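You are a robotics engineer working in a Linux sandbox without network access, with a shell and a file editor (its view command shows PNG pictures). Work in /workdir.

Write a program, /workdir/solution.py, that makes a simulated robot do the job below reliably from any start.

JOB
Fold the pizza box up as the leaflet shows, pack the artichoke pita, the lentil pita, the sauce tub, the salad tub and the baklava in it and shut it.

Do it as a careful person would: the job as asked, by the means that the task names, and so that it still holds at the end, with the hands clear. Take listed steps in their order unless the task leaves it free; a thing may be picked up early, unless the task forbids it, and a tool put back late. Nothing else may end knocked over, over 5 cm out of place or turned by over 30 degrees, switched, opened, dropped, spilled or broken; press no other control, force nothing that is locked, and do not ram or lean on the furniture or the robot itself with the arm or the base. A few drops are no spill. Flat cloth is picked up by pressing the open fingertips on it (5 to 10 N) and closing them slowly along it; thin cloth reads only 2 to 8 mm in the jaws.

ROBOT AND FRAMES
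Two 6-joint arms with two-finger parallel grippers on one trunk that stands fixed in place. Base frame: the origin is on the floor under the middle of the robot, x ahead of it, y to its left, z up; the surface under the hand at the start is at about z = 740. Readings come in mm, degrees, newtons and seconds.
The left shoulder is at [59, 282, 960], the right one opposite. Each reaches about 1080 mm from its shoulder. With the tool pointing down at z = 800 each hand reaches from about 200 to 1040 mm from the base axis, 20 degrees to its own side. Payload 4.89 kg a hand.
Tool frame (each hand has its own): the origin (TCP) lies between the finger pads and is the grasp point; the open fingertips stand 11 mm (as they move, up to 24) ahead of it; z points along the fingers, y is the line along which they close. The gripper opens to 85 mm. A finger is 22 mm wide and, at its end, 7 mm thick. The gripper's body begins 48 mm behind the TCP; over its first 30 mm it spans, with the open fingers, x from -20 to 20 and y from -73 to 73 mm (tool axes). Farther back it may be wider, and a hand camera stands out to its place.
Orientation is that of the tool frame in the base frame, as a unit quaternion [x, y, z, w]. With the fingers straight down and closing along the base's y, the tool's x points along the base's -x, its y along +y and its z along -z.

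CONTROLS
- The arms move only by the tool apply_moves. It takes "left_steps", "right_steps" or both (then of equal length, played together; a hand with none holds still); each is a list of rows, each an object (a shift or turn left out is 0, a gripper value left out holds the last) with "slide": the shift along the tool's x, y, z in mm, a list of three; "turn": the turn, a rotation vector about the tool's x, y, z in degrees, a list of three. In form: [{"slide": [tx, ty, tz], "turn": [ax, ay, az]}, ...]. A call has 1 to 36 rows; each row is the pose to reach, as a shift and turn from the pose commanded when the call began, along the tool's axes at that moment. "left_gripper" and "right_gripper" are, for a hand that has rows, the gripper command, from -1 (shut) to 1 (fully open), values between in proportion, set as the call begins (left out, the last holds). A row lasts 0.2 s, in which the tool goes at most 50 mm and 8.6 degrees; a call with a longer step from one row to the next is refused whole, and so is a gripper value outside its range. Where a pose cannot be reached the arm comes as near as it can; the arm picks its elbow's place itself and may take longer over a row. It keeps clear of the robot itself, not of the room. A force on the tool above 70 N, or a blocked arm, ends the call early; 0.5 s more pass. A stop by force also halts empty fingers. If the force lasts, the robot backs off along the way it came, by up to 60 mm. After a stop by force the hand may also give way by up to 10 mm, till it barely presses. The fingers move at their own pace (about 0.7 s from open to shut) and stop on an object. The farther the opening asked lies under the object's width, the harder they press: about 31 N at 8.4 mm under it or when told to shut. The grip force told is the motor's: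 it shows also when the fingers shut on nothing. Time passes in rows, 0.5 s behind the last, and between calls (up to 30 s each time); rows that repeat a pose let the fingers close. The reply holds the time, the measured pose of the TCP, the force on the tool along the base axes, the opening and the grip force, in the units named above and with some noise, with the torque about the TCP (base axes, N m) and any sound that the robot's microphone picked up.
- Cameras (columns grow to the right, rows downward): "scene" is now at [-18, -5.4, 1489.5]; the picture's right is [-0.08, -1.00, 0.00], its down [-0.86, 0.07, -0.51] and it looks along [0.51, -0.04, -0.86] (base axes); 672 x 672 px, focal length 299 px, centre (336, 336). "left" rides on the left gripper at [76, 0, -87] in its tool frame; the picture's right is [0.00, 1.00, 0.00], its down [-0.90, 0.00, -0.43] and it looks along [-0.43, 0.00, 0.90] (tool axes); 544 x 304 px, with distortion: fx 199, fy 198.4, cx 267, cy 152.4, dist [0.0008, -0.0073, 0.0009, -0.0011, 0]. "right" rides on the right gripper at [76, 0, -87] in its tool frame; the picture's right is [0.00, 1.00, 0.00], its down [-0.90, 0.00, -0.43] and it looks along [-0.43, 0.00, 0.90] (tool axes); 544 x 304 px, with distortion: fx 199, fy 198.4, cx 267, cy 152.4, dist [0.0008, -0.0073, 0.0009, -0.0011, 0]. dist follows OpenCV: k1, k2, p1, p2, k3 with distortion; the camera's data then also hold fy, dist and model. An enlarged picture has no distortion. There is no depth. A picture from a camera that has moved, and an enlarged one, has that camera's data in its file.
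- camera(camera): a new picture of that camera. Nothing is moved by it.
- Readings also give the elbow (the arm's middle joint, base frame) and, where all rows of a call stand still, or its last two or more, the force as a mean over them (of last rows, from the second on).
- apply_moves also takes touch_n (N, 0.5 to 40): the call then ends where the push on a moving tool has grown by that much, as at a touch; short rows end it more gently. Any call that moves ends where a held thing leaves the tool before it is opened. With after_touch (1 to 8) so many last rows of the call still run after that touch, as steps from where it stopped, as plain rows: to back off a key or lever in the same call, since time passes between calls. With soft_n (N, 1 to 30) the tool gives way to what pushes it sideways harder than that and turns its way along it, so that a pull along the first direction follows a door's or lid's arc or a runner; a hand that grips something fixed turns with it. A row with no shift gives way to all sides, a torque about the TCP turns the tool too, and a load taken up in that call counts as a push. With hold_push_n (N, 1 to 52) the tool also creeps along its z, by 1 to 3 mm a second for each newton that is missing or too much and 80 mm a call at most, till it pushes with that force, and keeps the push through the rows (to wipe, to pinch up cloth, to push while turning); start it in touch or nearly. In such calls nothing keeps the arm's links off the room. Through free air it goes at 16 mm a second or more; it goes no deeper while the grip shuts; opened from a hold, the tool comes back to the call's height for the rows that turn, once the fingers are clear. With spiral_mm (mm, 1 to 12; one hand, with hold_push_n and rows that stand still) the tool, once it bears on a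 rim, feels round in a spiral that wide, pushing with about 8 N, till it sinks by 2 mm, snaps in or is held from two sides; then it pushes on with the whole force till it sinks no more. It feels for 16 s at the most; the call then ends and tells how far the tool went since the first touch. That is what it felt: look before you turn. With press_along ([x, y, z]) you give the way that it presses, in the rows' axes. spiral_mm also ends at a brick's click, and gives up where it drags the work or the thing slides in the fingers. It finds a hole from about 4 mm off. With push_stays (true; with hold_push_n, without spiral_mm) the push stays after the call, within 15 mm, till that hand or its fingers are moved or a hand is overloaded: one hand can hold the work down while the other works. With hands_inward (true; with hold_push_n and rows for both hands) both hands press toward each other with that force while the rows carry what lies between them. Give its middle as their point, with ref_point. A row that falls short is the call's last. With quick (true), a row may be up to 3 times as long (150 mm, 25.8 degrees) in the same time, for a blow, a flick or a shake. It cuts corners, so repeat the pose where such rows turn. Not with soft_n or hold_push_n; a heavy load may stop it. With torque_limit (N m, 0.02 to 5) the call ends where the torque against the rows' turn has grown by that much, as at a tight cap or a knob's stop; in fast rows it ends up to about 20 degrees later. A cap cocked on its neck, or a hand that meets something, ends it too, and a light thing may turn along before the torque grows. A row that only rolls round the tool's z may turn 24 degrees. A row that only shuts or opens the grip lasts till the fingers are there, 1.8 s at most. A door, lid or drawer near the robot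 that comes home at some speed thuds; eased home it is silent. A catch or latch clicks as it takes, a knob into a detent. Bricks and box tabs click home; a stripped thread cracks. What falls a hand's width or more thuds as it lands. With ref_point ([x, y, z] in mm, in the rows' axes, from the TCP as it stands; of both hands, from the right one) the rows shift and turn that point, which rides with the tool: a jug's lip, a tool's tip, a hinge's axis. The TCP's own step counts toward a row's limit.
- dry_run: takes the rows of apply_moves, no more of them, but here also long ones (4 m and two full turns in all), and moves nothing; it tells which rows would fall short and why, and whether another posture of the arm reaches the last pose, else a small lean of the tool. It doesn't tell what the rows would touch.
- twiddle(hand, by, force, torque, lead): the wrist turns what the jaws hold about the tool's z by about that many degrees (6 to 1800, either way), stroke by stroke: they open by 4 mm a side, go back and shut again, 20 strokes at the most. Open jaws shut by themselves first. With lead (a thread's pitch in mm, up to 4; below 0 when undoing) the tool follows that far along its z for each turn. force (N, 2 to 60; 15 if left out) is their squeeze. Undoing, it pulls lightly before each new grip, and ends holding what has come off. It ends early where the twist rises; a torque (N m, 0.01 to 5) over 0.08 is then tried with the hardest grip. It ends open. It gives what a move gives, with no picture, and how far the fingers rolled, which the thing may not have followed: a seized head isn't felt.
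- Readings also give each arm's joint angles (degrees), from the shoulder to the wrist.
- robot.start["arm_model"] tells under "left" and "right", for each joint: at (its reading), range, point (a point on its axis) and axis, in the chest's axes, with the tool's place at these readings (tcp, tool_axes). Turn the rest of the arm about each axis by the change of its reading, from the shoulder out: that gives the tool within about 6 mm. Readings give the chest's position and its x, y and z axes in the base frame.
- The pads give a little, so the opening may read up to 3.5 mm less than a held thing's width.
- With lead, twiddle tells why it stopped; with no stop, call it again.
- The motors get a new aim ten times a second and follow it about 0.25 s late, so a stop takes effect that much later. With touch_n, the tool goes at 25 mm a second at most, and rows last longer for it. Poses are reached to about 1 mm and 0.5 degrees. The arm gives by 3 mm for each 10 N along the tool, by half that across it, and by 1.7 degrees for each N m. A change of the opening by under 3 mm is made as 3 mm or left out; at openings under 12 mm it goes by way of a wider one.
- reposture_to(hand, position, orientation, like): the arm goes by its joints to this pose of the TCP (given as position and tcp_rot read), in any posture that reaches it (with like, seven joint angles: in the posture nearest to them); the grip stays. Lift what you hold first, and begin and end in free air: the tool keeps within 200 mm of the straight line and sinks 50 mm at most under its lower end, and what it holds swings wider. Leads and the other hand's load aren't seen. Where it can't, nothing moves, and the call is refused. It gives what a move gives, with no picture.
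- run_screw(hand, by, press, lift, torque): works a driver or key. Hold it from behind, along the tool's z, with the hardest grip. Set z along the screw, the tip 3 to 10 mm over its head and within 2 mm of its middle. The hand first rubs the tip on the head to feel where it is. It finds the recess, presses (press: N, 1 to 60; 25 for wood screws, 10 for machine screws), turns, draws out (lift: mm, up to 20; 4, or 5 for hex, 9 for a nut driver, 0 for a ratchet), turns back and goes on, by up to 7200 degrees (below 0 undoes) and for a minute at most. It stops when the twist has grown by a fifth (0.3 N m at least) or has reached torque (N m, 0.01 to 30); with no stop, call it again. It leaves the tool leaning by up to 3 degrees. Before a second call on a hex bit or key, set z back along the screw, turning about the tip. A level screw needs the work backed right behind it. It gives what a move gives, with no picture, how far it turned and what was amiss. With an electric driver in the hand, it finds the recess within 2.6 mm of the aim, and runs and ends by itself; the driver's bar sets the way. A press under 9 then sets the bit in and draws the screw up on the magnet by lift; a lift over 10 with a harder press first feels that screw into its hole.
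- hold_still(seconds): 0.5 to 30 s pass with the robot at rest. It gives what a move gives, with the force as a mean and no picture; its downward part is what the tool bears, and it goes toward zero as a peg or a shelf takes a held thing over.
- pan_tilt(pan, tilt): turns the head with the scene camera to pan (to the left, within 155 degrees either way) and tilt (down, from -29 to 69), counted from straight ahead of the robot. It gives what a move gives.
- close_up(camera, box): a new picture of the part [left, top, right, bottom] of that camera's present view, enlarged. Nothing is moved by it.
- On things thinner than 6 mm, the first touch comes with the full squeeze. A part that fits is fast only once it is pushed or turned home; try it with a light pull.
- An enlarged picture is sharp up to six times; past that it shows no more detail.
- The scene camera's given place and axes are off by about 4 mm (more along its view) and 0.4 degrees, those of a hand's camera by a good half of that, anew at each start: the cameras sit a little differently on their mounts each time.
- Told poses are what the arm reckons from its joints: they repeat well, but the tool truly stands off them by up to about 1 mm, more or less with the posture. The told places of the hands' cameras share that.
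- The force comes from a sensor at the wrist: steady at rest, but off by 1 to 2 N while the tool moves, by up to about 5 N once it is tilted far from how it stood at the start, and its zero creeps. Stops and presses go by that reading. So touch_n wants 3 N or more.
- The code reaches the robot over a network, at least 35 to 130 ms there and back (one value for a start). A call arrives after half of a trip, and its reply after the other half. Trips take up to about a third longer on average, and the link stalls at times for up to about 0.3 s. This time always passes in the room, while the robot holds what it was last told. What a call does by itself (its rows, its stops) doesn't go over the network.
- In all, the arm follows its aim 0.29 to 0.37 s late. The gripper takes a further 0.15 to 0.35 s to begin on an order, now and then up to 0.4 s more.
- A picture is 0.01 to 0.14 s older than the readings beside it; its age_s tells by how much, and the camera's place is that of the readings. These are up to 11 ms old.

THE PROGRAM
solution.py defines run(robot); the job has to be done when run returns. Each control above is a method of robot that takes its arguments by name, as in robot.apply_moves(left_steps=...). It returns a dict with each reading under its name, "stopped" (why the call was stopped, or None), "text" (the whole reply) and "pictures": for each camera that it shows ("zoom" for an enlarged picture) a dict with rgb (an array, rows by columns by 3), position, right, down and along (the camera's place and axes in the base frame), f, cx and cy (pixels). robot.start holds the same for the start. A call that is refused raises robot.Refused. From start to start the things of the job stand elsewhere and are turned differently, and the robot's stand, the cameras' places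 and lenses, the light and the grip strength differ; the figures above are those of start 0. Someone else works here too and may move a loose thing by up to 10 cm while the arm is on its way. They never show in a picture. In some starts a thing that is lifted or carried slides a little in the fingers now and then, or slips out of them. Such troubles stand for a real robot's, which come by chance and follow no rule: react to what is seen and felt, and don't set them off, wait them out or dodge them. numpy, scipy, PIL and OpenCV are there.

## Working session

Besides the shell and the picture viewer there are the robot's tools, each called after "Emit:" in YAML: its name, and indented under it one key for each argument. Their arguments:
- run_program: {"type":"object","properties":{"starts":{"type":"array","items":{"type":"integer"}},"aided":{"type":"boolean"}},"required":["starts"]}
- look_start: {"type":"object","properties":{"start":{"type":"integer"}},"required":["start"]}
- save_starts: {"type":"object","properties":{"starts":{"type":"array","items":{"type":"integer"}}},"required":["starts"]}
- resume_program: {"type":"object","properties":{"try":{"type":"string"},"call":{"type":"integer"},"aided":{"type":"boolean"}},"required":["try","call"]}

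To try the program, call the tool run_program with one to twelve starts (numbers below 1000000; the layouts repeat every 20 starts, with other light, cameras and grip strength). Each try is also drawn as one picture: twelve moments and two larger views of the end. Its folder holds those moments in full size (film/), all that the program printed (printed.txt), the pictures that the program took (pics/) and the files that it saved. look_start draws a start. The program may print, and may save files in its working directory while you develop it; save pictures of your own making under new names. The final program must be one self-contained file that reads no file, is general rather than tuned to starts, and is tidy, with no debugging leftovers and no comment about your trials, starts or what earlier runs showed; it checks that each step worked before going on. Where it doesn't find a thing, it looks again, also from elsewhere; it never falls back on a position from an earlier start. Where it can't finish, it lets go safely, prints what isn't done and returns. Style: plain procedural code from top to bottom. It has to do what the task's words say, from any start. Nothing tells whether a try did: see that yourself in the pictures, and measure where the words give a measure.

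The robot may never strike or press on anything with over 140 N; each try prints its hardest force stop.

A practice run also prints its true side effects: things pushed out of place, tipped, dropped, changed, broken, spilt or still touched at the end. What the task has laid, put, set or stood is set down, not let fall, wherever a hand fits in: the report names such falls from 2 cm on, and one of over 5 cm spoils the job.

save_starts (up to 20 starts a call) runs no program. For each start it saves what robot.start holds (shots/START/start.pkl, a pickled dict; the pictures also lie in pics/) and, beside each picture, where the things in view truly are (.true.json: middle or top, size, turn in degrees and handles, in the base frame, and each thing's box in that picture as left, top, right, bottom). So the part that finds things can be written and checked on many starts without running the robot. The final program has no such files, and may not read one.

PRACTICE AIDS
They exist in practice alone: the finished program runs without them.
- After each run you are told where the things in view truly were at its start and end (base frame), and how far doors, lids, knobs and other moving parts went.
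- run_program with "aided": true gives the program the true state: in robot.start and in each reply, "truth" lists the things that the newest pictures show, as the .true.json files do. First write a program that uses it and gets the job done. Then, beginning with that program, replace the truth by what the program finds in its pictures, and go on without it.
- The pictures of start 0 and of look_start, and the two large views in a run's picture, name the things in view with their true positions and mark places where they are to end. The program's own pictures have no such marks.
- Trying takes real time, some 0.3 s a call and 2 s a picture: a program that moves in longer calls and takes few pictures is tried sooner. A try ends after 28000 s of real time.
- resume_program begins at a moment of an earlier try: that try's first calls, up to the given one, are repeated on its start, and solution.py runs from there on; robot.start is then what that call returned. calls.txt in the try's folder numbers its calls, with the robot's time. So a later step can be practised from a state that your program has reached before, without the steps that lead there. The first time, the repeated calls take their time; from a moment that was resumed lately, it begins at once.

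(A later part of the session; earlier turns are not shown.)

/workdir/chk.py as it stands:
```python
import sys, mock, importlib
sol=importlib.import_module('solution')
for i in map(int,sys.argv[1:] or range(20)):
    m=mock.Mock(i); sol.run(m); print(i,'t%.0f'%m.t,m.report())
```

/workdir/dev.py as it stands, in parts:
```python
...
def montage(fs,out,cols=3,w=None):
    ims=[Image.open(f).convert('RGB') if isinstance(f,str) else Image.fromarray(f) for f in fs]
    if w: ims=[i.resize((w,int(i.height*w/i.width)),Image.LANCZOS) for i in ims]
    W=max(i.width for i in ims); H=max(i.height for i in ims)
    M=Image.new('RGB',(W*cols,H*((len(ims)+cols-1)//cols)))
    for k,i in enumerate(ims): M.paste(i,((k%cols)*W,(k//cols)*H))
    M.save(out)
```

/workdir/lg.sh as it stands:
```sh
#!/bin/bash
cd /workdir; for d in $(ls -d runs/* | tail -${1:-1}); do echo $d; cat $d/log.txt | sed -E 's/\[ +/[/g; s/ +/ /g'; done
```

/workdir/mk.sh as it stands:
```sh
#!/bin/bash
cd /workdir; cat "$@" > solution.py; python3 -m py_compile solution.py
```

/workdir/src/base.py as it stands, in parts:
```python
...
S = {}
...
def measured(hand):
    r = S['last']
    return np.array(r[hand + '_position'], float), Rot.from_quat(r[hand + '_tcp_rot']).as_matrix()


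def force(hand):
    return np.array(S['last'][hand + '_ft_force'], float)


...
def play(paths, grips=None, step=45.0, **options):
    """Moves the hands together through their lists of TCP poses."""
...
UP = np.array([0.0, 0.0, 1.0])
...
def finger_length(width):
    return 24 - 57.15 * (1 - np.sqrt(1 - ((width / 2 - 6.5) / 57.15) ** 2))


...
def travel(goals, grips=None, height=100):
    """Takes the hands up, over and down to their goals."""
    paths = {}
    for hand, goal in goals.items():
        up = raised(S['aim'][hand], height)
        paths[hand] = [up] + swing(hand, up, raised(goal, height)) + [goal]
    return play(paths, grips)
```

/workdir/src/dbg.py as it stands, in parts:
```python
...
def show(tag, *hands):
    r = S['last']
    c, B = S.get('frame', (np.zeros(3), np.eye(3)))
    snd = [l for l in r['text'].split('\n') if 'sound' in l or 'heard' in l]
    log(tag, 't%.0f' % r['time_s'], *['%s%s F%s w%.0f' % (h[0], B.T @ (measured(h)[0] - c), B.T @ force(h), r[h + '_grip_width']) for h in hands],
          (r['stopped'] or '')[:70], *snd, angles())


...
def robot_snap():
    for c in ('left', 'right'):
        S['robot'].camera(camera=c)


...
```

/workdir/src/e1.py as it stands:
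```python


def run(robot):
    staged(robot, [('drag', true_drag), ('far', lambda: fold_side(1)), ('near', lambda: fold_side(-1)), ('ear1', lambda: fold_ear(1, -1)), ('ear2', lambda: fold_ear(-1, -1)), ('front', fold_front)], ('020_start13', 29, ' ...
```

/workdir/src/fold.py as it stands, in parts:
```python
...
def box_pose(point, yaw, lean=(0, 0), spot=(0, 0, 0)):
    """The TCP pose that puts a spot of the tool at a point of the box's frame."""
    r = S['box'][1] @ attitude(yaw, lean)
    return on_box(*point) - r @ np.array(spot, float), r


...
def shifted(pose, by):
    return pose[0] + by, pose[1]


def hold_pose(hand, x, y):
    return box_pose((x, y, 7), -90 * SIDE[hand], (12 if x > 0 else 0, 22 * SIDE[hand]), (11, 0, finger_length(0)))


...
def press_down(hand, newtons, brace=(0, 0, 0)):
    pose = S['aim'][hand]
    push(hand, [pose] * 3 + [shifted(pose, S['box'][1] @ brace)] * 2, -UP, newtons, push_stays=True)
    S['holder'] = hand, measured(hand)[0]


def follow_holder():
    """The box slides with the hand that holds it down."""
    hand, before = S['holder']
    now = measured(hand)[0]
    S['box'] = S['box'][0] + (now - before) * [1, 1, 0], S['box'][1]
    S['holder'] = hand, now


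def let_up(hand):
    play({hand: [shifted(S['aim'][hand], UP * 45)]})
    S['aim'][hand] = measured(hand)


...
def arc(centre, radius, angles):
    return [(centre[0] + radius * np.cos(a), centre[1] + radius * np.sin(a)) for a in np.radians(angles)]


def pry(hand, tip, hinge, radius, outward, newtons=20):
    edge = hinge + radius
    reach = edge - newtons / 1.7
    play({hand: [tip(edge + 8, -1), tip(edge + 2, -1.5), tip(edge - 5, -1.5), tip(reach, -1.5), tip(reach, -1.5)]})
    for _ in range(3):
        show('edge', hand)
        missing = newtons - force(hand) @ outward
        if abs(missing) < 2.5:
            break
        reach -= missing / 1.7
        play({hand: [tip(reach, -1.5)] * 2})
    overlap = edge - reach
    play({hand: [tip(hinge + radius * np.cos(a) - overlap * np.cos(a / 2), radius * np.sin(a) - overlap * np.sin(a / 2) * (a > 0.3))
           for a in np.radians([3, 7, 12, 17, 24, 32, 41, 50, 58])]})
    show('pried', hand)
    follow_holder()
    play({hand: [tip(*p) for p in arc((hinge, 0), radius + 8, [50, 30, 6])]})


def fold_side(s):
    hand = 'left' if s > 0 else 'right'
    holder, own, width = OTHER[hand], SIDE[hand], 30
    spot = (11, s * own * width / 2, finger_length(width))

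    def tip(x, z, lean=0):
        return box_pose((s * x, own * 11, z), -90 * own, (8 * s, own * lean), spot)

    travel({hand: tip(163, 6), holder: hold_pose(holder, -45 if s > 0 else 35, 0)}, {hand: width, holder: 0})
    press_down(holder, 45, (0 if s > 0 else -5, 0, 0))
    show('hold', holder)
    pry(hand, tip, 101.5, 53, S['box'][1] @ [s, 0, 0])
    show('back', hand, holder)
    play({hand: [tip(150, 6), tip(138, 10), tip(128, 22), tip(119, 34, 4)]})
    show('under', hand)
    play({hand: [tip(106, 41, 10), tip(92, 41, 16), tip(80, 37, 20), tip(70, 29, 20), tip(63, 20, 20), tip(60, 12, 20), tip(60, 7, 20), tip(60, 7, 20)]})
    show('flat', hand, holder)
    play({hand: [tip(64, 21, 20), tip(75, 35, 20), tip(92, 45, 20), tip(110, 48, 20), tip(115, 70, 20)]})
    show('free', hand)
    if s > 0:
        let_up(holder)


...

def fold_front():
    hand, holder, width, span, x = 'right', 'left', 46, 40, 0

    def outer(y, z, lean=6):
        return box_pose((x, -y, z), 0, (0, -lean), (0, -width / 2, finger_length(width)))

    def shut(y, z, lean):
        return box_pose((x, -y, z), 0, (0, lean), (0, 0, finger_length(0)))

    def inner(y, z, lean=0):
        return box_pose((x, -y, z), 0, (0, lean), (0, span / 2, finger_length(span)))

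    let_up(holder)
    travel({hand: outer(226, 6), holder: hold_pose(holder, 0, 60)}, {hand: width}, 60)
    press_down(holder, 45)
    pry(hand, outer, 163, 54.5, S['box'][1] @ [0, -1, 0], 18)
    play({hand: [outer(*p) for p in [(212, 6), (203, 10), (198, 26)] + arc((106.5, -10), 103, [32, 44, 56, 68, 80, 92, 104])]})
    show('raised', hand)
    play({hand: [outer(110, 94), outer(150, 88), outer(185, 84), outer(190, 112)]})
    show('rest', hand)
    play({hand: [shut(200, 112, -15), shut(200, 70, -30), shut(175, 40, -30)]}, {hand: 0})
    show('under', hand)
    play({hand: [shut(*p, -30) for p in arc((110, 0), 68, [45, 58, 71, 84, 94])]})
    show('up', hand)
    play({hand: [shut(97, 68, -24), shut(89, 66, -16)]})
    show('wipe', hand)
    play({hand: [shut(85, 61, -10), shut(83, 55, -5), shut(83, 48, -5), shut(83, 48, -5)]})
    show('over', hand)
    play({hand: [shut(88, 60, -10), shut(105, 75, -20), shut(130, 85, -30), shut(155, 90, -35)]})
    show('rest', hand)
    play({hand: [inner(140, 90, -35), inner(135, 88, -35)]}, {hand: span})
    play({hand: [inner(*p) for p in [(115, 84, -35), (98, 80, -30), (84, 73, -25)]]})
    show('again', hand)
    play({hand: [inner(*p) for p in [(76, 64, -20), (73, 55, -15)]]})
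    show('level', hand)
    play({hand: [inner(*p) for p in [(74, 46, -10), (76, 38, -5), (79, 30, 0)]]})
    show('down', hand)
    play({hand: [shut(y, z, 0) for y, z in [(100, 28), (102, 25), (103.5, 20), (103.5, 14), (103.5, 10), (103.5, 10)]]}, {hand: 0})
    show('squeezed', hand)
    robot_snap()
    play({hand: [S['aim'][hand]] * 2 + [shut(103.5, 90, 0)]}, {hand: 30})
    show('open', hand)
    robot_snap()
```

```bash
cd /workdir
python3 - <<'E'
import re
s=open('src/fold.py').read()
s=s.replace('''def pry(hand, tip, hinge, radius, outward, newtons=20):''','''def pry(hand, tip, hinge, radius, outward, newtons=20, upto=58):''')
s=s.replace('''           for a in np.radians([3, 7, 12, 17, 24, 32, 41, 50, 58])]})
    show('pried', hand)
    follow_holder()
    play({hand: [tip(*p) for p in arc((hinge, 0), radius + 8, [50, 30, 6])]})
''','''           for a in np.radians([a for a in (3, 7, 12, 17, 24, 32, 41, 50, 58) if a <= upto])]})
    show('pried', hand)
    follow_holder()
''')
s=s.replace('''    show('back', hand, holder)
    play({hand: [tip(150, 6),''','''    play({hand: [tip(*p) for p in arc((101.5, 0), 61, [50, 30, 6])] + [tip(150, 6),''')
i=s.index('def fold_front')
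s=s[:i]+'''def fold_front():
    hand, holder, x = 'right', 'left', 0
    outward = S['box'][1] @ [0, -1, 0]

    def outer(y, z, lean=6, width=85):
        return box_pose((x, -y, z), 0, (0, -lean), (0, -width / 2, finger_length(width)))

    let_up(holder)
    travel({hand: outer(226, 6), holder: hold_pose(holder, 0, 60)}, {hand: 85}, 60)
    press_down(holder, 45)
    pry(hand, outer, 163, 54.5, outward, 18)
    play({hand: [outer(*p) for p in arc((163, 0), 62.5, [50, 30, 6]) + [(208, 6, 15), (195, 9, 32), (182, 12, 32)]]})
    show('under', hand)
    for p in [(170, 12, 32), (160, 12, 28), (150, 12, 20), (140, 12, 12)]:
        play({hand: [outer(*p)] * 2})
        show('iron', hand, holder)
    play({hand: [outer(160, 13, 12), outer(174, 10, 6)]})
    show('rest', hand)
    follow_holder()
    pry(hand, outer, 106.5, 55, outward, 18, 41)
    play({hand: [outer(y, 36) for y in (130, 120, 110)]})
    show('upright', hand)
    follow_holder()
    play({hand: [outer(110, 40, 25), outer(116, 42, 45), outer(116, 42, 45, 36)]})
    show('leaned', hand)
    play({hand: [outer(116, 42, 45, 36)]}, {hand: 36})
    play({hand: [outer(110, 42, 45, 36), outer(108, 42, 35, 36), outer(108, 42, 20, 36)]})
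    show('level', hand)
    play({hand: [outer(108, 40, 0, 36), outer(108, 32, 0, 36)]})
    show('down', hand)
    play({hand: [outer(108, 22, 0, 36)] * 2})
    show('down', hand)
    let_up(holder)
    play({hand: [S['aim'][hand]] * 3}, {hand: 0})
    show('squeezed', hand)
    robot_snap()
    play({hand: [S['aim'][hand]] * 2 + [shifted(S['aim'][hand], UP * 70)]}, {hand: 30})
    show('open', hand)
    robot_snap()
'''
open('src/fold.py','w').write(s)
E
./mk.sh src/base.py src/fold.py src/dbg.py src/e1.py; python3 chk.py 13 | tail -20
```

```text
13 t107 
```

Emit:
resume_program:
  try: "020_start13"
  call: 29
  aided: true

```text
start 13: the program ran to its end; ended at 107 s after 30 calls; force stops 0; side effects: lunch box is still touched; lunch box front is still touched; lunch box inner is still touched; picture: runs/026_start13/film.png
truly, at the start (base frame, mm): pizza box middle [457.0, 77.0, 741.0], turned -6.0 degrees; artichoke pita middle [458.0, -223.0, 753.0], turned 18.0 degrees; pizza box inside top [457.0, 79.0, 743.0], turned -6.0 degrees; lentil pita middle [670.0, -278.0, 753.0], turned -161.0 degrees; sauce tub middle [651.0, -170.0, 754.0], turned -88.0 degrees; salad tub middle [440.0, -313.0, 754.0], turned 88.0 degrees; baklava middle [326.0, -261.0, 752.0], turned -149.0 degrees; box leaflet middle [794.0, 80.0, 873.0], turned -90.0 degrees; pizza box right side middle [584.0, 65.0, 741.0], turned to 0.0 degrees (shut 90.0, open 0.0); pizza box right front ear middle [571.0, -67.0, 741.0], turned to -0.0 degrees (shut 90.0, open 0.0); pizza box right back ear middle [597.0, 197.0, 741.0], turned to 0.0 degrees (shut 90.0, open 0.0); tall divider middle [430.0, -505.0, 790.0], turned 0.0 degrees; medium divider middle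 [430.0, -465.0, 782.0], turned 0.0 degrees; slotted comb middle [566.0, -565.0, 764.0], turned -90.0 degrees; short divider middle [430.0, -545.0, 774.0], turned 0.0 degrees; slotted comb middle [614.0, -565.0, 764.0], turned -90.0 degrees
truly, at the end (base frame, mm): pizza box middle [476.0, 100.0, 783.0], turned -6.0 degrees; artichoke pita middle [458.0, -223.0, 753.0], turned 18.0 degrees; pizza box inside top [477.0, 102.0, 784.0], turned -6.0 degrees; lentil pita middle [670.0, -278.0, 753.0], turned -161.0 degrees; sauce tub middle [651.0, -170.0, 754.0], turned -88.0 degrees; salad tub middle [440.0, -313.0, 754.0], turned 88.0 degrees; baklava middle [326.0, -261.0, 752.0], turned -149.0 degrees; pizza box inner wall middle [468.0, 21.0, 855.0], turned to 56.8 degrees (shut 90.0, open 0.0); pizza box wall top middle [465.0, -6.0, 862.0], turned to 58.4 degrees (shut 90.0, open 0.0); pizza box front wall middle [465.0, -6.0, 833.0], turned to 70.9 degrees (shut 90.0, open 0.0); pizza box right front ear middle [538.0, -3.0, 833.0], turned to 88.0 degrees (shut 90.0, open 0.0); pizza box left front ear middle [393.0, 13.0, 833.0], turned to 88.0 degrees (shut 90.0, open 0.0); pizza box back wall middle [491.0, 229.0, 755.0], turned to 5.4 degrees (shut 90.0, open 0.0); pizza box right side middle [579.0, 94.0, 809.0], turned to 88.4 degrees (shut 90.0, open 0.0); pizza box left side middle [375.0, 117.0, 809.0], turned to 88.4 degrees (shut 90.0, open 0.0); pizza box right back ear middle [609.0, 216.0, 780.0], turned to -33.6 degrees (shut 90.0, open 0.0)
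truly, parts that move: pizza box right side turns from 90 (shut) to 0 (open) degrees: 0 at the start, 0 to 90.6 on the way, 88.4 at the end; pizza box right front ear turns from 90 (shut) to 0 (open) degrees: -0 at the start, -0 to 98.8 on the way, 88 at the end; pizza box right back ear turns from 90 (shut) to 0 (open) degrees: 0 at the start, -34.2 to 0 on the way, -33.6 at the end; pizza box left front ear turns from 90 (shut) to 0 (open) degrees: 90.8 at the start, 88 to 97.8 on the way, 88 at the end; pizza box front wall turns from 90 (shut) to 0 (open) degrees: 0 at the start, -0.1 to 83.5 on the way, 70.9 at the end; pizza box left side turns from 90 (shut) to 0 (open) degrees: 82 at the start, 82 to 90.4 on the way, 88.4 at the end; pizza box wall top turns from 90 (shut) to 0 (open) degrees: -0 at the start, -0 to 112.8 on the way, 58.4 at the end; pizza box back wall turns from 90 (shut) to 0 (open) degrees: 0.2 at the start, 0.1 to 5.4 on the way, 5.4 at the end
```

```bash
cd /workdir; ./lg.sh 1 | sed 's/lbe=-3. //; s/rbe=-3. //'
```

```text
runs/026_start13
== front from call 29
edge t75 r[0.3 -172.7 14.8] F[2.2 -21.1 2.5] w86 lfe=91 ls=82 rfe=90 rs=82 box 476,104,741 y-6 t0
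edge t76 r[0.3 -172.6 14.8] F[0.1 -17.7 2.8] w86 lfe=91 ls=82 rfe=90 rs=82 box 476,104,741 y-6 t0
pried t79 r[0.4 -145.5 60.9] F[0.4 -8.6 8.6] w86 iw=48 lfe=91 ls=82 rfe=90 rs=82 wt=13 box 476,104,741 y-6 t0
under t81 r[0.9 -150.1 44.7] F[0.2 -1.8 -1.4] w85 fw=7 iw=31 lfe=91 ls=82 rfe=90 rs=82 wt=7 box 476,104,741 y-6 t0
iron t82 r[0.9 -138.4 45.5] F[2.2 -3.5 0.4] w85 l[1.4 60.9 28.5] F[-6. 3.5 43.4] w0 fw=6 iw=41 lfe=91 ls=82 rfe=90 rs=82 wt=10 box 476,104,741 y-6 t0
iron t83 r[0.8 -131.3 43.9] F[-0.9 -19.6 2.4] w86 l[1.5 61. 28.5] F[-5.5 4.7 42.6] w0 fw=9 iw=44 lfe=91 ls=82 rfe=90 rs=82 wt=14 box 476,104,741 y-6 t0
iron t84 r[1.6 -121.2 39.2] F[1.6 -31.6 6.2] w86 l[2.6 64.6 28.3] F[-4.9 16.1 44.3] w0 fw=10 iw=46 lfe=91 ls=82 rfe=90 rs=82 wt=22 box 477,108,741 y-6 t0
iron t86 r[0.8 -99.4 34.1] F[0.8 -5. 3.7] w86 l[2.5 64.7 28.3] F[-5.2 15.5 45.1] w0 iw=34 lfe=91 ls=82 rfe=90 rs=82 wt=113 box 477,108,741 y-6 t0
rest t87 r[0.7 -130.5 26.3] F[0.3 0.7 -0.6] w85 iw=22 lfe=91 ls=82 rfe=90 rs=82 wt=55 box 478,108,741 y-6 t0
edge t88 r[2.6 -111.7 16.1] F[2.1 -26.4 6.7] w86 iw=22 lfe=91 ls=82 rfe=90 rs=82 wt=89 box 478,108,741 y-6 t0
edge t89 r[2.4 -112.6 15.8] F[0.4 -12.5 4.5] w86 iw=22 lfe=91 ls=82 rfe=90 rs=82 wt=82 box 478,108,741 y-6 t0
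edge t90 r[2.4 -112.2 15.7] F[1.6 -21.8 4.3] w86 iw=22 lfe=91 ls=82 rfe=90 rs=82 wt=84 box 478,108,741 y-6 t0
pried t94 r[2.8 -97.9 51.6] F[2.5 -10.5 5.3] w86 fw=42 iw=22 lfe=91 ls=82 rfe=90 rs=82 wt=66 box 478,108,741 y-6 t0
upright t95 r[2.1 -64. 52.2] F[0.6 -2.6 0.8] w85 fw=84 iw=22 lfe=91 ls=82 rfe=90 rs=82 wt=56 box 478,108,741 y-6 t0
leaned t97 r[1.6 -114. 72.1] F[0.6 1.6 -2. ] w85 fw=44 iw=22 lfe=91 ls=82 rfe=90 rs=82 wt=56 box 478,108,741 y-6 t0
level t100 r[2.5 -94.7 68.7] F[3.3 -3.9 -0.9] w58 fw=71 iw=35 lfe=91 ls=82 rfe=90 rs=82 wt=58 box 478,107,741 y-6 t0
down t102 r[2.6 -83.1 62.1] F[-1.5 1.5 15.2] w57 fw=80 iw=52 lfe=98 ls=85 rfe=99 rs=85 wt=54 box 478,107,741 y-7 t0
down t103 r[2.7 -85. 49.7] F[-1.5 -1.9 10.6] w56 fw=78 iw=55 lfe=91 ls=90 rfe=92 rs=90 wt=65 box 478,107,741 y-7 t0
squeezed t105 r[2.8 -84.6 49.2] F[0.7 -0.9 9.1] w55 fw=78 iw=56 lfe=90 ls=90 rfe=90 rs=91 wt=64 box 478,107,741 y-6 t0
open t107 r[2.4 -84.7 114.6] F[0.6 0.9 -0.7] w55 bw=5 fw=71 iw=57 ls=88 l=5 rs=88 wt=58 box 476,100,783 y-6 t13
== end at call 59
```

```bash
cd /workdir; python3 - <<'E'
s=open('src/fold.py').read()
a=s.index("    play({hand: [outer(*p) for p in arc((163, 0), 62.5")
b=s.index("    show('level', hand)")
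s=s[:a]+'''    play({hand: [outer(*p) for p in arc((163, 0), 62.5, [50, 30, 12]) + [(212, 13, 18), (197, 17, 32), (182, 19, 32)]]})
    show('under', hand)
    for p in [(170, 19, 32), (160, 18, 28), (150, 15, 20), (140, 12, 12)]:
        play({hand: [outer(*p)] * 2})
        show('iron', hand, holder)
    play({hand: [outer(160, 15, 12), outer(174, 10, 6)]})
    show('rest', hand)
    follow_holder()
    pry(hand, outer, 106.5, 54, outward, 18, 41)
    play({hand: [outer(y, 36) for y in (130, 120, 109)]})
    show('upright', hand)
    follow_holder()
    play({hand: [outer(112, 42, 25), outer(116, 50, 45), outer(150, 60, 45), outer(175, 50, 45), outer(175, 42, 45, 36)]})
    show('leaned', hand)
    play({hand: [outer(175, 42, 45, 36)]}, {hand: 36})
    play({hand: [outer(y, 42, 45, 36) for y in (150, 130, 115, 108)]})
    show('again', hand)
    play({hand: [outer(107.5, 42, 35, 36), outer(107.5, 42, 20, 36)]})
'''+s[b:]
s=s.replace("outer(108, 40, 0, 36), outer(108, 32, 0, 36)","outer(107.5, 40, 0, 36), outer(107.5, 32, 0, 36)").replace("outer(108, 22, 0, 36)","outer(107.5, 20, 0, 36)")
open('src/fold.py','w').write(s)
E
./mk.sh src/base.py src/fold.py src/dbg.py src/e1.py; python3 chk.py 13 | tail -20
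```

```text
13 t108 
```

Emit:
resume_program:
  try: "020_start13"
  call: 29
  aided: true

```text
start 13: the program ran to its end; ended at 109 s after 30 calls; force stops 0; side effects: none; picture: runs/027_start13/film.png
truly, at the start (base frame, mm): pizza box middle [457.0, 77.0, 741.0], turned -6.0 degrees; artichoke pita middle [458.0, -223.0, 753.0], turned 18.0 degrees; pizza box inside top [457.0, 79.0, 743.0], turned -6.0 degrees; lentil pita middle [670.0, -278.0, 753.0], turned -161.0 degrees; sauce tub middle [651.0, -170.0, 754.0], turned -88.0 degrees; salad tub middle [440.0, -313.0, 754.0], turned 88.0 degrees; baklava middle [326.0, -261.0, 752.0], turned -149.0 degrees; box leaflet middle [794.0, 80.0, 873.0], turned -90.0 degrees; pizza box right side middle [584.0, 65.0, 741.0], turned to 0.0 degrees (shut 90.0, open 0.0); pizza box right front ear middle [571.0, -67.0, 741.0], turned to -0.0 degrees (shut 90.0, open 0.0); pizza box right back ear middle [597.0, 197.0, 741.0], turned to 0.0 degrees (shut 90.0, open 0.0); tall divider middle [430.0, -505.0, 790.0], turned 0.0 degrees; medium divider middle [430.0, -465.0, 782.0], turned 0.0 degrees; slotted comb middle [566.0, -565.0, 764.0], turned -90.0 degrees; short divider middle [430.0, -545.0, 774.0], turned 0.0 degrees; slotted comb middle [614.0, -565.0, 764.0], turned -90.0 degrees
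truly, at the end (base frame, mm): pizza box middle [477.0, 112.0, 741.0], turned -6.0 degrees; artichoke pita middle [458.0, -223.0, 753.0], turned 18.0 degrees; pizza box inside top [478.0, 114.0, 743.0], turned -6.0 degrees; lentil pita middle [670.0, -278.0, 753.0], turned -161.0 degrees; sauce tub middle [651.0, -170.0, 754.0], turned -88.0 degrees; salad tub middle [440.0, -313.0, 754.0], turned 88.0 degrees; baklava middle [326.0, -261.0, 752.0], turned -149.0 degrees; pizza box inner wall middle [465.0, -8.0, 806.0], turned to 32.8 degrees (shut 90.0, open 0.0); pizza box wall top middle [463.0, -28.0, 785.0], turned to 53.8 degrees (shut 90.0, open 0.0); pizza box front wall middle [465.0, -11.0, 762.0], turned to 48.9 degrees (shut 90.0, open 0.0); pizza box back wall middle [491.0, 245.0, 742.0], turned to 0.0 degrees (shut 90.0, open 0.0); pizza box right front ear middle [543.0, 1.0, 772.0], turned to 88.5 degrees (shut 90.0, open 0.0); pizza box left front ear middle [391.0, 17.0, 772.0], turned to 88.5 degrees (shut 90.0, open 0.0); pizza box right side middle [582.0, 102.0, 768.0], turned to 82.0 degrees (shut 90.0, open 0.0); pizza box left side middle [373.0, 123.0, 768.0], turned to 82.2 degrees (shut 90.0, open 0.0); pizza box right back ear middle [611.0, 227.0, 765.0], turned to -33.8 degrees (shut 90.0, open 0.0)
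truly, parts that move: pizza box right side turns from 90 (shut) to 0 (open) degrees: 0 at the start, 0 to 90 on the way, 82 at the end; pizza box right front ear turns from 90 (shut) to 0 (open) degrees: -0 at the start, -0 to 106.7 on the way, 88.5 at the end; pizza box right back ear turns from 90 (shut) to 0 (open) degrees: 0 at the start, -34.2 to 0 on the way, -33.8 at the end; pizza box left front ear turns from 90 (shut) to 0 (open) degrees: 90.8 at the start, 88.5 to 106 on the way, 88.5 at the end; pizza box front wall turns from 90 (shut) to 0 (open) degrees: 0 at the start, -0.1 to 88.9 on the way, 48.9 at the end; pizza box left side turns from 90 (shut) to 0 (open) degrees: 82 at the start, 82 to 90 on the way, 82.2 at the end; pizza box wall top turns from 90 (shut) to 0 (open) degrees: -0 at the start, -0 to 98.6 on the way, 53.8 at the end; pizza box back wall turns from 90 (shut) to 0 (open) degrees: 0.2 at the start, 0 to 0.3 on the way, 0 at the end
```

```bash
cd /workdir; ./lg.sh 1 | sed 's/lbe=-3. //; s/rbe=-3. //'
```

```text
runs/027_start13
== front from call 29
edge t75 r[0.3 -172.7 14.8] F[2.2 -21.1 2.5] w86 lfe=91 ls=82 rfe=90 rs=82 box 476,104,741 y-6 t0
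edge t76 r[0.3 -172.6 14.8] F[0.1 -17.7 2.8] w86 lfe=91 ls=82 rfe=90 rs=82 box 476,104,741 y-6 t0
pried t79 r[0.4 -145.5 60.9] F[0.4 -8.6 8.6] w86 iw=48 lfe=91 ls=82 rfe=90 rs=82 wt=13 box 476,104,741 y-6 t0
under t81 r[0.7 -150.2 51.7] F[-0.4 -1.8 -2. ] w85 fw=7 iw=34 lfe=91 ls=82 rfe=90 rs=82 wt=8 box 476,104,741 y-6 t0
iron t82 r[0.6 -138.2 52.5] F[0.1 -2.2 -1.8] w85 l[1.4 60.9 28.5] F[-5.6 3.6 44. ] w0 fw=11 iw=36 lfe=91 ls=82 rfe=90 rs=82 wt=10 box 476,104,741 y-6 t0
iron t83 r[0.5 -130.4 49.7] F[-1.2 -15.9 1.7] w86 l[1.5 61. 28.5] F[-5.4 4.3 42.6] w0 fw=15 iw=39 lfe=91 ls=82 rfe=90 rs=82 wt=13 box 476,104,741 y-6 t0
iron t84 r[1.4 -120.8 43.3] F[1.6 -30.1 7.9] w86 l[2.2 63.7 28.4] F[-4.8 12.5 42.6] w0 fw=15 iw=44 lfe=91 ls=82 rfe=90 rs=82 wt=19 box 477,107,741 y-6 t0
iron t86 r[1.7 -102.6 33.4] F[1.9 -14.1 2.8] w86 l[3.8 65.3 28.3] F[-2.3 16.9 43.7] w0 fw=6 iw=28 lfe=91 ls=82 rfe=90 rs=82 wt=99 box 479,115,741 y-7 t0
rest t87 r[0.6 -131.1 27. ] F[0.1 0.7 0.2] w85 fw=2 iw=22 lfe=91 ls=82 rfe=90 rs=82 wt=47 box 479,115,741 y-7 t0
edge t88 r[4.1 -107.1 18.1] F[1.5 -14.9 10.4] w86 iw=24 lfe=91 ls=82 rfe=90 rs=82 wt=71 box 479,115,741 y-7 t0
edge t89 r[4. -106.3 18.2] F[1. -20.8 12.1] w86 iw=19 lfe=91 ls=82 rfe=90 rs=82 wt=77 box 479,115,741 y-7 t0
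edge t90 r[4. -106.4 18.2] F[0.5 -16.8 11.7] w86 iw=19 lfe=91 ls=82 rfe=90 rs=82 wt=77 box 479,115,741 y-7 t0
pried t92 r[3.8 -93.8 49.9] F[1.7 -12.9 5.9] w86 fw=35 iw=16 lfe=91 ls=82 rfe=90 rs=82 wt=75 box 479,115,741 y-7 t0
upright t94 r[4.4 -65.3 66.1] F[-1.4 -12.5 31. ] w86 fw=71 iw=15 lfe=106 ls=82 rfe=107 rs=82 wt=84 box 479,115,741 y-7 t0
leaned t96 r[3.5 -172.1 72.2] F[0. 0.8 -1.5] w85 fw=43 iw=16 lfe=91 ls=82 rfe=90 rs=82 wt=48 box 479,114,741 y-7 t0
again t99 r[3.3 -105.5 71.8] F[0.2 -1.5 -0.2] w36 fw=79 iw=23 lfe=91 ls=82 rfe=90 rs=82 wt=55 box 479,114,741 y-7 t0
level t101 r[3.6 -92.2 72.7] F[1.4 0.4 5. ] w37 fw=86 iw=36 lfe=97 ls=84 rfe=97 rs=84 wt=60 box 479,114,741 y-7 t0
down t102 r[2.5 -82.9 57.9] F[0.9 1.6 4. ] w36 fw=88 iw=39 lfe=90 ls=89 rfe=90 rs=89 wt=92 box 479,113,741 y-7 t0
down t103 r[3. -82.8 45.1] F[1.2 2.4 3.9] w37 fw=88 iw=48 lfe=90 ls=90 rfe=90 rs=90 wt=96 box 479,113,741 y-7 t0
squeezed t106 r[2.9 -83.5 43.8] F[-0.2 1. 1.5] w22 fw=89 iw=65 lfe=90 ls=90 rfe=90 rs=90 wt=95 box 477,115,742 y-6 t0
open t109 r[3.7 -83.9 113. ] F[0.4 0.5 0.1] w30 fw=49 iw=33 ls=82 rs=82 wt=54 box 477,112,741 y-6 t0
== end at call 59
```

```bash
cd /workdir; ls runs/027_start13/pics; python3 -c "
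from dev import *
f=sorted(glob.glob('runs/027_start13/pics/*.png'))
montage([f[1],f[3]],'pics/m.png',2,800)
"
```

```text
073_left.json
073_left.png
074_right.json
074_right.png
077_left.json
077_left.png
078_right.json
078_right.png
```

View /workdir/pics/m.png

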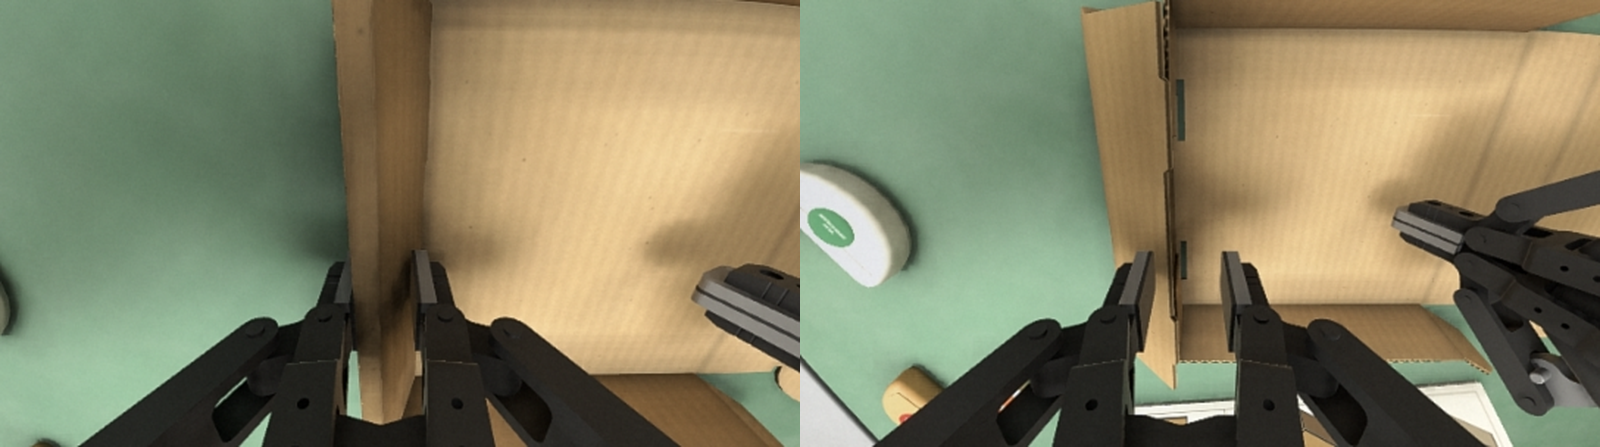

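```bash
cd /workdir; python3 - <<'E'
s=open('src/fold.py').read()
a=s.index("    play({hand: [outer(*p) for p in arc((163, 0), 62.5")
b=s.index("    show('rest', hand)\n    follow_holder()")
s=s[:a]+'''    play({hand: [outer(*p) for p in arc((163, 0), 62.5, [50, 30, 10]) + [(212, 11, 15), (200, 16, 20), (188, 23, 20), (176, 24, 20)]]})
    show('under', hand)
    for p in [(169, 24, 20), (162, 20, 20), (155, 18, 20), (147, 16, 16), (139, 12, 12)]:
        play({hand: [outer(*p)] * 2})
        show('iron', hand, holder)
    play({hand: [outer(160, 15, 12), outer(174, 10, 6)]})
'''+s[b:]
s=s.replace("outer(107.5, 20, 0, 36)] * 2","outer(107.5, 18, 0, 36), outer(107.5, 6, 0, 36), outer(107.5, 6, 0, 36)]")
open('src/fold.py','w').write(s)
E
./mk.sh src/base.py src/fold.py src/dbg.py src/e1.py; python3 chk.py 13 | tail -20
```

```text
13 t110 
```

Emit:
resume_program:
  try: "020_start13"
  call: 29
  aided: true

```text
start 13: the program ran to its end; ended at 111 s after 30 calls; force stops 0; side effects: lunch box is still touched; lunch box front is still touched; lunch box inner is still touched; picture: runs/028_start13/film.png
truly, at the start (base frame, mm): pizza box middle [457.0, 77.0, 741.0], turned -6.0 degrees; artichoke pita middle [458.0, -223.0, 753.0], turned 18.0 degrees; pizza box inside top [457.0, 79.0, 743.0], turned -6.0 degrees; lentil pita middle [670.0, -278.0, 753.0], turned -161.0 degrees; sauce tub middle [651.0, -170.0, 754.0], turned -88.0 degrees; salad tub middle [440.0, -313.0, 754.0], turned 88.0 degrees; baklava middle [326.0, -261.0, 752.0], turned -149.0 degrees; box leaflet middle [794.0, 80.0, 873.0], turned -90.0 degrees; pizza box right side middle [584.0, 65.0, 741.0], turned to 0.0 degrees (shut 90.0, open 0.0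); pizza box right front ear middle [571.0, -67.0, 741.0], turned to -0.0 degrees (shut 90.0, open 0.0); pizza box right back ear middle [597.0, 197.0, 741.0], turned to 0.0 degrees (shut 90.0, open 0.0); tall divider middle [430.0, -505.0, 790.0], turned 0.0 degrees; medium divider middle [430.0, -465.0, 782.0], turned 0.0 degrees; slotted comb middle [566.0, -565.0, 764.0], turned -90.0 degrees; short divider middle [430.0, -545.0, 774.0], turned 0.0 degrees; slotted comb middle [614.0, -565.0, 764.0], turned -90.0 degrees
truly, at the end (base frame, mm): pizza box middle [476.0, 105.0, 784.0], turned -6.0 degrees; artichoke pita middle [458.0, -223.0, 753.0], turned 18.0 degrees; pizza box inside top [477.0, 107.0, 785.0], turned -6.0 degrees; lentil pita middle [670.0, -278.0, 753.0], turned -161.0 degrees; sauce tub middle [651.0, -170.0, 754.0], turned -88.0 degrees; salad tub middle [440.0, -313.0, 754.0], turned 88.0 degrees; baklava middle [326.0, -261.0, 752.0], turned -149.0 degrees; pizza box front wall middle [467.0, 9.0, 837.0], turned to 88.6 degrees (shut 90.0, open 0.0); pizza box inner wall middle [469.0, 28.0, 836.0], turned to 61.9 degrees (shut 90.0, open 0.0); pizza box wall top middle [468.0, 18.0, 862.0], turned to 91.3 degrees (shut 90.0, open 0.0); pizza box back wall middle [489.0, 234.0, 752.0], turned to 6.9 degrees (shut 90.0, open 0.0); pizza box right side middle [578.0, 102.0, 809.0], turned to 89.2 degrees (shut 90.0, open 0.0); pizza box left side middle [376.0, 122.0, 809.0], turned to 89.2 degrees (shut 90.0, open 0.0); pizza box right back ear middle [607.0, 223.0, 776.0], turned to -33.6 degrees (shut 90.0, open 0.0); pizza box left back ear middle [371.0, 246.0, 776.0], turned to -35.0 degrees (shut 90.0, open 0.0); pizza box lid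 middle [502.0, 361.0, 745.0], turned to 6.4 degrees (shut 90.0, open 0.0)
truly, parts that move: pizza box right side turns from 90 (shut) to 0 (open) degrees: 0 at the start, 0 to 90.1 on the way, 89.2 at the end; pizza box right front ear turns from 90 (shut) to 0 (open) degrees: -0 at the start, -0 to 99.5 on the way, 89.6 at the end; pizza box right back ear turns from 90 (shut) to 0 (open) degrees: 0 at the start, -34.2 to 0 on the way, -33.6 at the end; pizza box left front ear turns from 90 (shut) to 0 (open) degrees: 90.8 at the start, 89.6 to 97.8 on the way, 89.6 at the end; pizza box front wall turns from 90 (shut) to 0 (open) degrees: 0 at the start, -0.2 to 91.1 on the way, 88.6 at the end; pizza box left side turns from 90 (shut) to 0 (open) degrees: 82 at the start, 82 to 90.1 on the way, 89.2 at the end; pizza box wall top turns from 90 (shut) to 0 (open) degrees: -0 at the start, -0 to 112.5 on the way, 91.3 at the end; pizza box back wall turns from 90 (shut) to 0 (open) degrees: 0.2 at the start, 0 to 6.9 on the way, 6.9 at the end
```

```bash
cd /workdir; ./lg.sh 1 | sed 's/lbe=-3. //; s/rbe=-3. //'
```

```text
runs/028_start13
== front from call 29
edge t75 r[-0. -172. 14.8] F[0.8 -20.3 2. ] w86 lfe=91 ls=82 rfe=90 rs=82 box 476,104,741 y-6 t0
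pried t78 r[0.5 -144.1 61.1] F[1. -10.5 12. ] w86 iw=52 lfe=91 ls=82 rfe=90 rs=82 wt=10 box 476,104,741 y-6 t0
under t80 r[0.8 -138.6 49.7] F[0.2 -2.6 -0.5] w85 fw=9 iw=44 lfe=91 ls=82 rfe=90 rs=82 wt=9 box 476,104,741 y-6 t0
iron t81 r[0.7 -131.3 49.9] F[-0.5 -3.3 -1.2] w85 l[1.4 61.6 28.3] F[-6.9 4.3 43.5] w0 fw=11 iw=47 lfe=91 ls=82 rfe=90 rs=82 wt=11 box 476,104,741 y-6 t0
iron t82 r[0.9 -127.9 46.4] F[-0.9 -14.6 2.2] w86 l[1.5 61.6 28.3] F[-6.9 5. 43.3] w0 fw=13 iw=46 lfe=91 ls=82 rfe=90 rs=82 wt=12 box 476,104,741 y-6 t0
iron t83 r[1.1 -124.5 45.2] F[0. -25.9 5.8] w86 l[1.5 61.9 28.4] F[-6.1 7. 42.4] w0 fw=15 iw=47 lfe=91 ls=82 rfe=90 rs=82 wt=14 box 476,105,741 y-6 t0
iron t84 r[1.5 -112.2 40.5] F[1.9 -15.1 3. ] w86 l[2.8 65.2 28.4] F[-5.1 17. 45.2] w0 fw=9 iw=40 lfe=91 ls=82 rfe=90 rs=82 wt=65 box 478,110,741 y-7 t0
iron t85 r[0.7 -98.6 33.6] F[0.4 -5.8 2.6] w86 l[2.8 65.2 28.4] F[-5. 15.4 45.3] w0 iw=36 lfe=91 ls=82 rfe=90 rs=82 wt=112 box 478,110,741 y-7 t0
rest t87 r[1.6 -129.9 26.1] F[0.3 0.8 0.1] w85 iw=23 lfe=91 ls=82 rfe=90 rs=82 wt=56 box 478,109,741 y-7 t0
edge t89 r[4. -111.1 17.8] F[0.8 -26.4 12. ] w86 iw=12 lfe=91 ls=82 rfe=90 rs=82 wt=85 box 478,109,741 y-7 t0
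edge t90 r[4. -111.6 18.2] F[-0.9 -14.5 12.1] w86 iw=13 lfe=91 ls=82 rfe=90 rs=82 wt=82 box 478,109,741 y-7 t0
edge t91 r[3.9 -111.1 16.6] F[-0.2 -17.3 7.8] w86 iw=17 lfe=91 ls=82 rfe=90 rs=82 wt=86 box 478,109,741 y-7 t0
pried t93 r[3.9 -96.9 50.9] F[2. -14.3 7.8] w86 fw=40 iw=17 lfe=91 ls=82 rfe=90 rs=82 wt=80 box 478,109,741 y-7 t0
upright t95 r[2.7 -62.7 51.5] F[-0.1 -2.2 1.5] w86 fw=84 iw=18 lfe=95 ls=82 rfe=95 rs=82 wt=57 box 478,109,741 y-7 t0
leaned t97 r[2.9 -172.8 71.6] F[-0.3 1. -2.1] w85 fw=42 iw=18 lfe=91 ls=82 rfe=90 rs=82 wt=56 box 478,109,741 y-7 t0
again t100 r[3.2 -106.8 71.3] F[-0.6 -2.3 -1.5] w37 fw=85 iw=24 lfe=91 ls=82 rfe=91 rs=82 wt=56 box 478,108,741 y-7 t0
level t102 r[3.7 -92.2 72. ] F[0.8 -0.4 4.4] w36 fw=91 iw=36 lfe=98 ls=84 rfe=100 rs=84 wt=57 box 478,108,741 y-7 t0
down t103 r[3. -83.7 56.3] F[0.2 0.2 3.3] w37 fw=89 iw=38 lfe=91 ls=89 rfe=91 rs=89 wt=90 box 478,108,741 y-7 t0
down t105 r[3.2 -83.3 29.3] F[0.9 2.5 1.9] w37 fw=89 iw=51 lfe=91 ls=90 rfe=91 rs=90 wt=97 box 478,108,741 y-7 t0
squeezed t108 r[3.5 -83.8 29.3] F[0.9 0.7 2.1] w26 fw=89 iw=70 lfe=90 ls=90 rfe=90 rs=90 wt=92 box 477,113,742 y-6 t0
open t110 r[3.5 -83.7 98.6] F[0.3 0.7 -1.1] w31 bw=7 fw=89 iw=62 ls=89 l=6 rs=89 wt=91 box 476,105,784 y-6 t15
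== end at call 59
```

```bash
cd /workdir; python3 - <<'E'
s=open('src/fold.py').read()
i=s.index('def fold_front')
s=s[:i]+'''def outer(y, z, lean=6, width=85):
    """The right hand with its outer fingertip at y before the middle of the box."""
    return box_pose((0, -y, z), 0, (0, -lean), (0, -width / 2, finger_length(width)))


def crease_wall_top():
    hand, holder = 'right', 'left'
    let_up(holder)
    travel({hand: outer(226, 6), holder: hold_pose(holder, 0, 60)}, {hand: 85}, 60)
    press_down(holder, 50, (0, -3, 0))
    pry(hand, outer, 163, 54.5, S['box'][1] @ [0, -1, 0], 18)
    play({hand: [outer(*p) for p in arc((163, 0), 62.5, [50, 30, 10]) + [(212, 11, 15), (200, 17, 20), (188, 25, 20), (176, 27, 20)]]})
    show('under', hand)
    for p in [(164, 27, 20), (158, 27, 20), (152, 26, 20), (146, 21, 16), (139, 12, 12)]:
        play({hand: [outer(*p)] * 2})
        show('iron', hand, holder)
    play({hand: [outer(160, 15, 12), outer(174, 10, 6)]})
    show('rest', hand)
    follow_holder()


def raise_front():
    hand = 'right'
    pry(hand, outer, 106.5, 54, S['box'][1] @ [0, -1, 0], 18, 41)
    play({hand: [outer(y, 36) for y in (130, 120, 109)]})
    show('upright', hand)
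    follow_holder()
    play({hand: [outer(112, 42, 25), outer(116, 50, 45), outer(150, 60, 45), outer(175, 50, 45), outer(175, 42, 45, 36)]})
    show('leaned', hand)
    play({hand: [outer(175, 42, 45, 36)]}, {hand: 36})
    play({hand: [outer(y, 42, 45, 36) for y in (150, 130, 115, 108)]})
    show('again', hand)
    play({hand: [outer(107.5, 42, 35, 36), outer(107.5, 42, 20, 36)]})
    show('level', hand)
    play({hand: [outer(107.5, 40, 0, 36), outer(107.5, 32, 0, 36), outer(107.5, 18, 0, 36), outer(107.5, 6, 0, 36)]})
    show('down', hand)


def tuck():
    hand, holder = 'right', 'left'
    play({hand: [outer(108, 6, 0, 30)] * 3}, {hand: 0})
    show('squeezed', hand, holder)
    for y, z in [(108, 5), (110, 5), (112, 6), (114, 7)]:
        play({hand: [outer(y, z, 0, 16)] * 2})
        show('pull', hand, holder)
    play({hand: [outer(108, 5, 0, 9)] * 2})
    show('back', hand, holder)
    robot_snap()
    play({hand: [S['aim'][hand]] * 2 + [shifted(S['aim'][hand], UP * 70)]}, {hand: 40})
    show('open', hand)
    robot_snap()
'''
open('src/fold.py','w').write(s)
s=open('src/e1.py').read()
s=s.replace("('front', fold_front)","('front', crease_wall_top), ('raise', raise_front), ('tuck', tuck)")
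open('src/e1.py','w').write(s)
s=open('src/dbg.py').read()
s=s.replace("F%s w%.0f' % (h[0], B.T @ (measured(h)[0] - c), B.T @ force(h), r[h + '_grip_width'])","F%s w%.0f/%.0f' % (h[0], B.T @ (measured(h)[0] - c), B.T @ force(h), r[h + '_grip_width'], r[h + '_gripper_force'])")
open('src/dbg.py','w').write(s)
E
grep -n gripper_force mock.py; ./mk.sh src/base.py src/fold.py src/dbg.py src/e1.py; python3 chk.py 13 | tail -20
```

```text
13 t114 
```

Emit:
resume_program:
  try: "020_start13"
  call: 29
  aided: true

```text
start 13: the program ran to its end; ended at 120 s after 38 calls; force stops 2, the hardest at 84 N; side effects: lunch box is still touched; picture: runs/029_start13/film.png
truly, at the start (base frame, mm): pizza box middle [457.0, 77.0, 741.0], turned -6.0 degrees; artichoke pita middle [458.0, -223.0, 753.0], turned 18.0 degrees; pizza box inside top [457.0, 79.0, 743.0], turned -6.0 degrees; lentil pita middle [670.0, -278.0, 753.0], turned -161.0 degrees; sauce tub middle [651.0, -170.0, 754.0], turned -88.0 degrees; salad tub middle [440.0, -313.0, 754.0], turned 88.0 degrees; baklava middle [326.0, -261.0, 752.0], turned -149.0 degrees; box leaflet middle [794.0, 80.0, 873.0], turned -90.0 degrees; pizza box right side middle [584.0, 65.0, 741.0], turned to 0.0 degrees (shut 90.0, open 0.0); pizza box right front ear middle [571.0, -67.0, 741.0], turned to -0.0 degrees (shut 90.0, open 0.0); pizza box right back ear middle [597.0, 197.0, 741.0], turned to 0.0 degrees (shut 90.0, open 0.0); tall divider middle [430.0, -505.0, 790.0], turned 0.0 degrees; medium divider middle [430.0, -465.0, 782.0], turned 0.0 degrees; slotted comb middle [566.0, -565.0, 764.0], turned -90.0 degrees; short divider middle [430.0, -545.0, 774.0], turned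 0.0 degrees; slotted comb middle [614.0, -565.0, 764.0], turned -90.0 degrees
truly, at the end (base frame, mm): pizza box middle [484.0, 148.0, 741.0], turned -7.0 degrees; artichoke pita middle [458.0, -223.0, 753.0], turned 18.0 degrees; pizza box inside top [484.0, 150.0, 743.0], turned -7.0 degrees; lentil pita middle [670.0, -278.0, 753.0], turned -161.0 degrees; sauce tub middle [651.0, -170.0, 754.0], turned -88.0 degrees; salad tub middle [440.0, -313.0, 754.0], turned 88.0 degrees; baklava middle [326.0, -261.0, 752.0], turned -149.0 degrees; pizza box inner wall middle [465.0, -5.0, 809.0], turned to 29.0 degrees (shut 90.0, open 0.0); pizza box wall top middle [466.0, 3.0, 782.0], turned to 3.0 degrees (shut 90.0, open 0.0); pizza box front wall middle [469.0, 24.0, 760.0], turned to 44.8 degrees (shut 90.0, open 0.0); pizza box right side middle [589.0, 136.0, 768.0], turned to 81.4 degrees (shut 90.0, open 0.0); pizza box left front ear middle [396.0, 55.0, 772.0], turned to 90.5 degrees (shut 90.0, open 0.0); pizza box right front ear middle [547.0, 37.0, 772.0], turned to 90.2 degrees (shut 90.0, open 0.0); pizza box left side middle [379.0, 161.0, 768.0], turned to 82.0 degrees (shut 90.0, open 0.0); pizza box back wall middle [500.0, 280.0, 741.0], turned to 0.0 degrees (shut 90.0, open 0.0); pizza box left back ear middle [378.0, 289.0, 765.0], turned to -35.3 degrees (shut 90.0, open 0.0)
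truly, parts that move: pizza box right side turns from 90 (shut) to 0 (open) degrees: 0 at the start, 0 to 81.9 on the way, 81.4 at the end; pizza box right front ear turns from 90 (shut) to 0 (open) degrees: -0 at the start, -0 to 98.4 on the way, 90.2 at the end; pizza box right back ear turns from 90 (shut) to 0 (open) degrees: 0 at the start, -34.2 to 0 on the way, -32.4 at the end; pizza box left front ear turns from 90 (shut) to 0 (open) degrees: 90.8 at the start, 90.5 to 100.8 on the way, 90.5 at the end; pizza box front wall turns from 90 (shut) to 0 (open) degrees: 0 at the start, -0.1 to 90.9 on the way, 44.8 at the end; pizza box left side turns from 90 (shut) to 0 (open) degrees: 82 at the start, 82 to 82.3 on the way, 82 at the end; pizza box wall top turns from 90 (shut) to 0 (open) degrees: -0 at the start, -7.8 to 21 on the way, 3 at the end; pizza box back wall turns from 90 (shut) to 0 (open) degrees: 0.2 at the start, 0 to 0.4 on the way, 0 at the end
```

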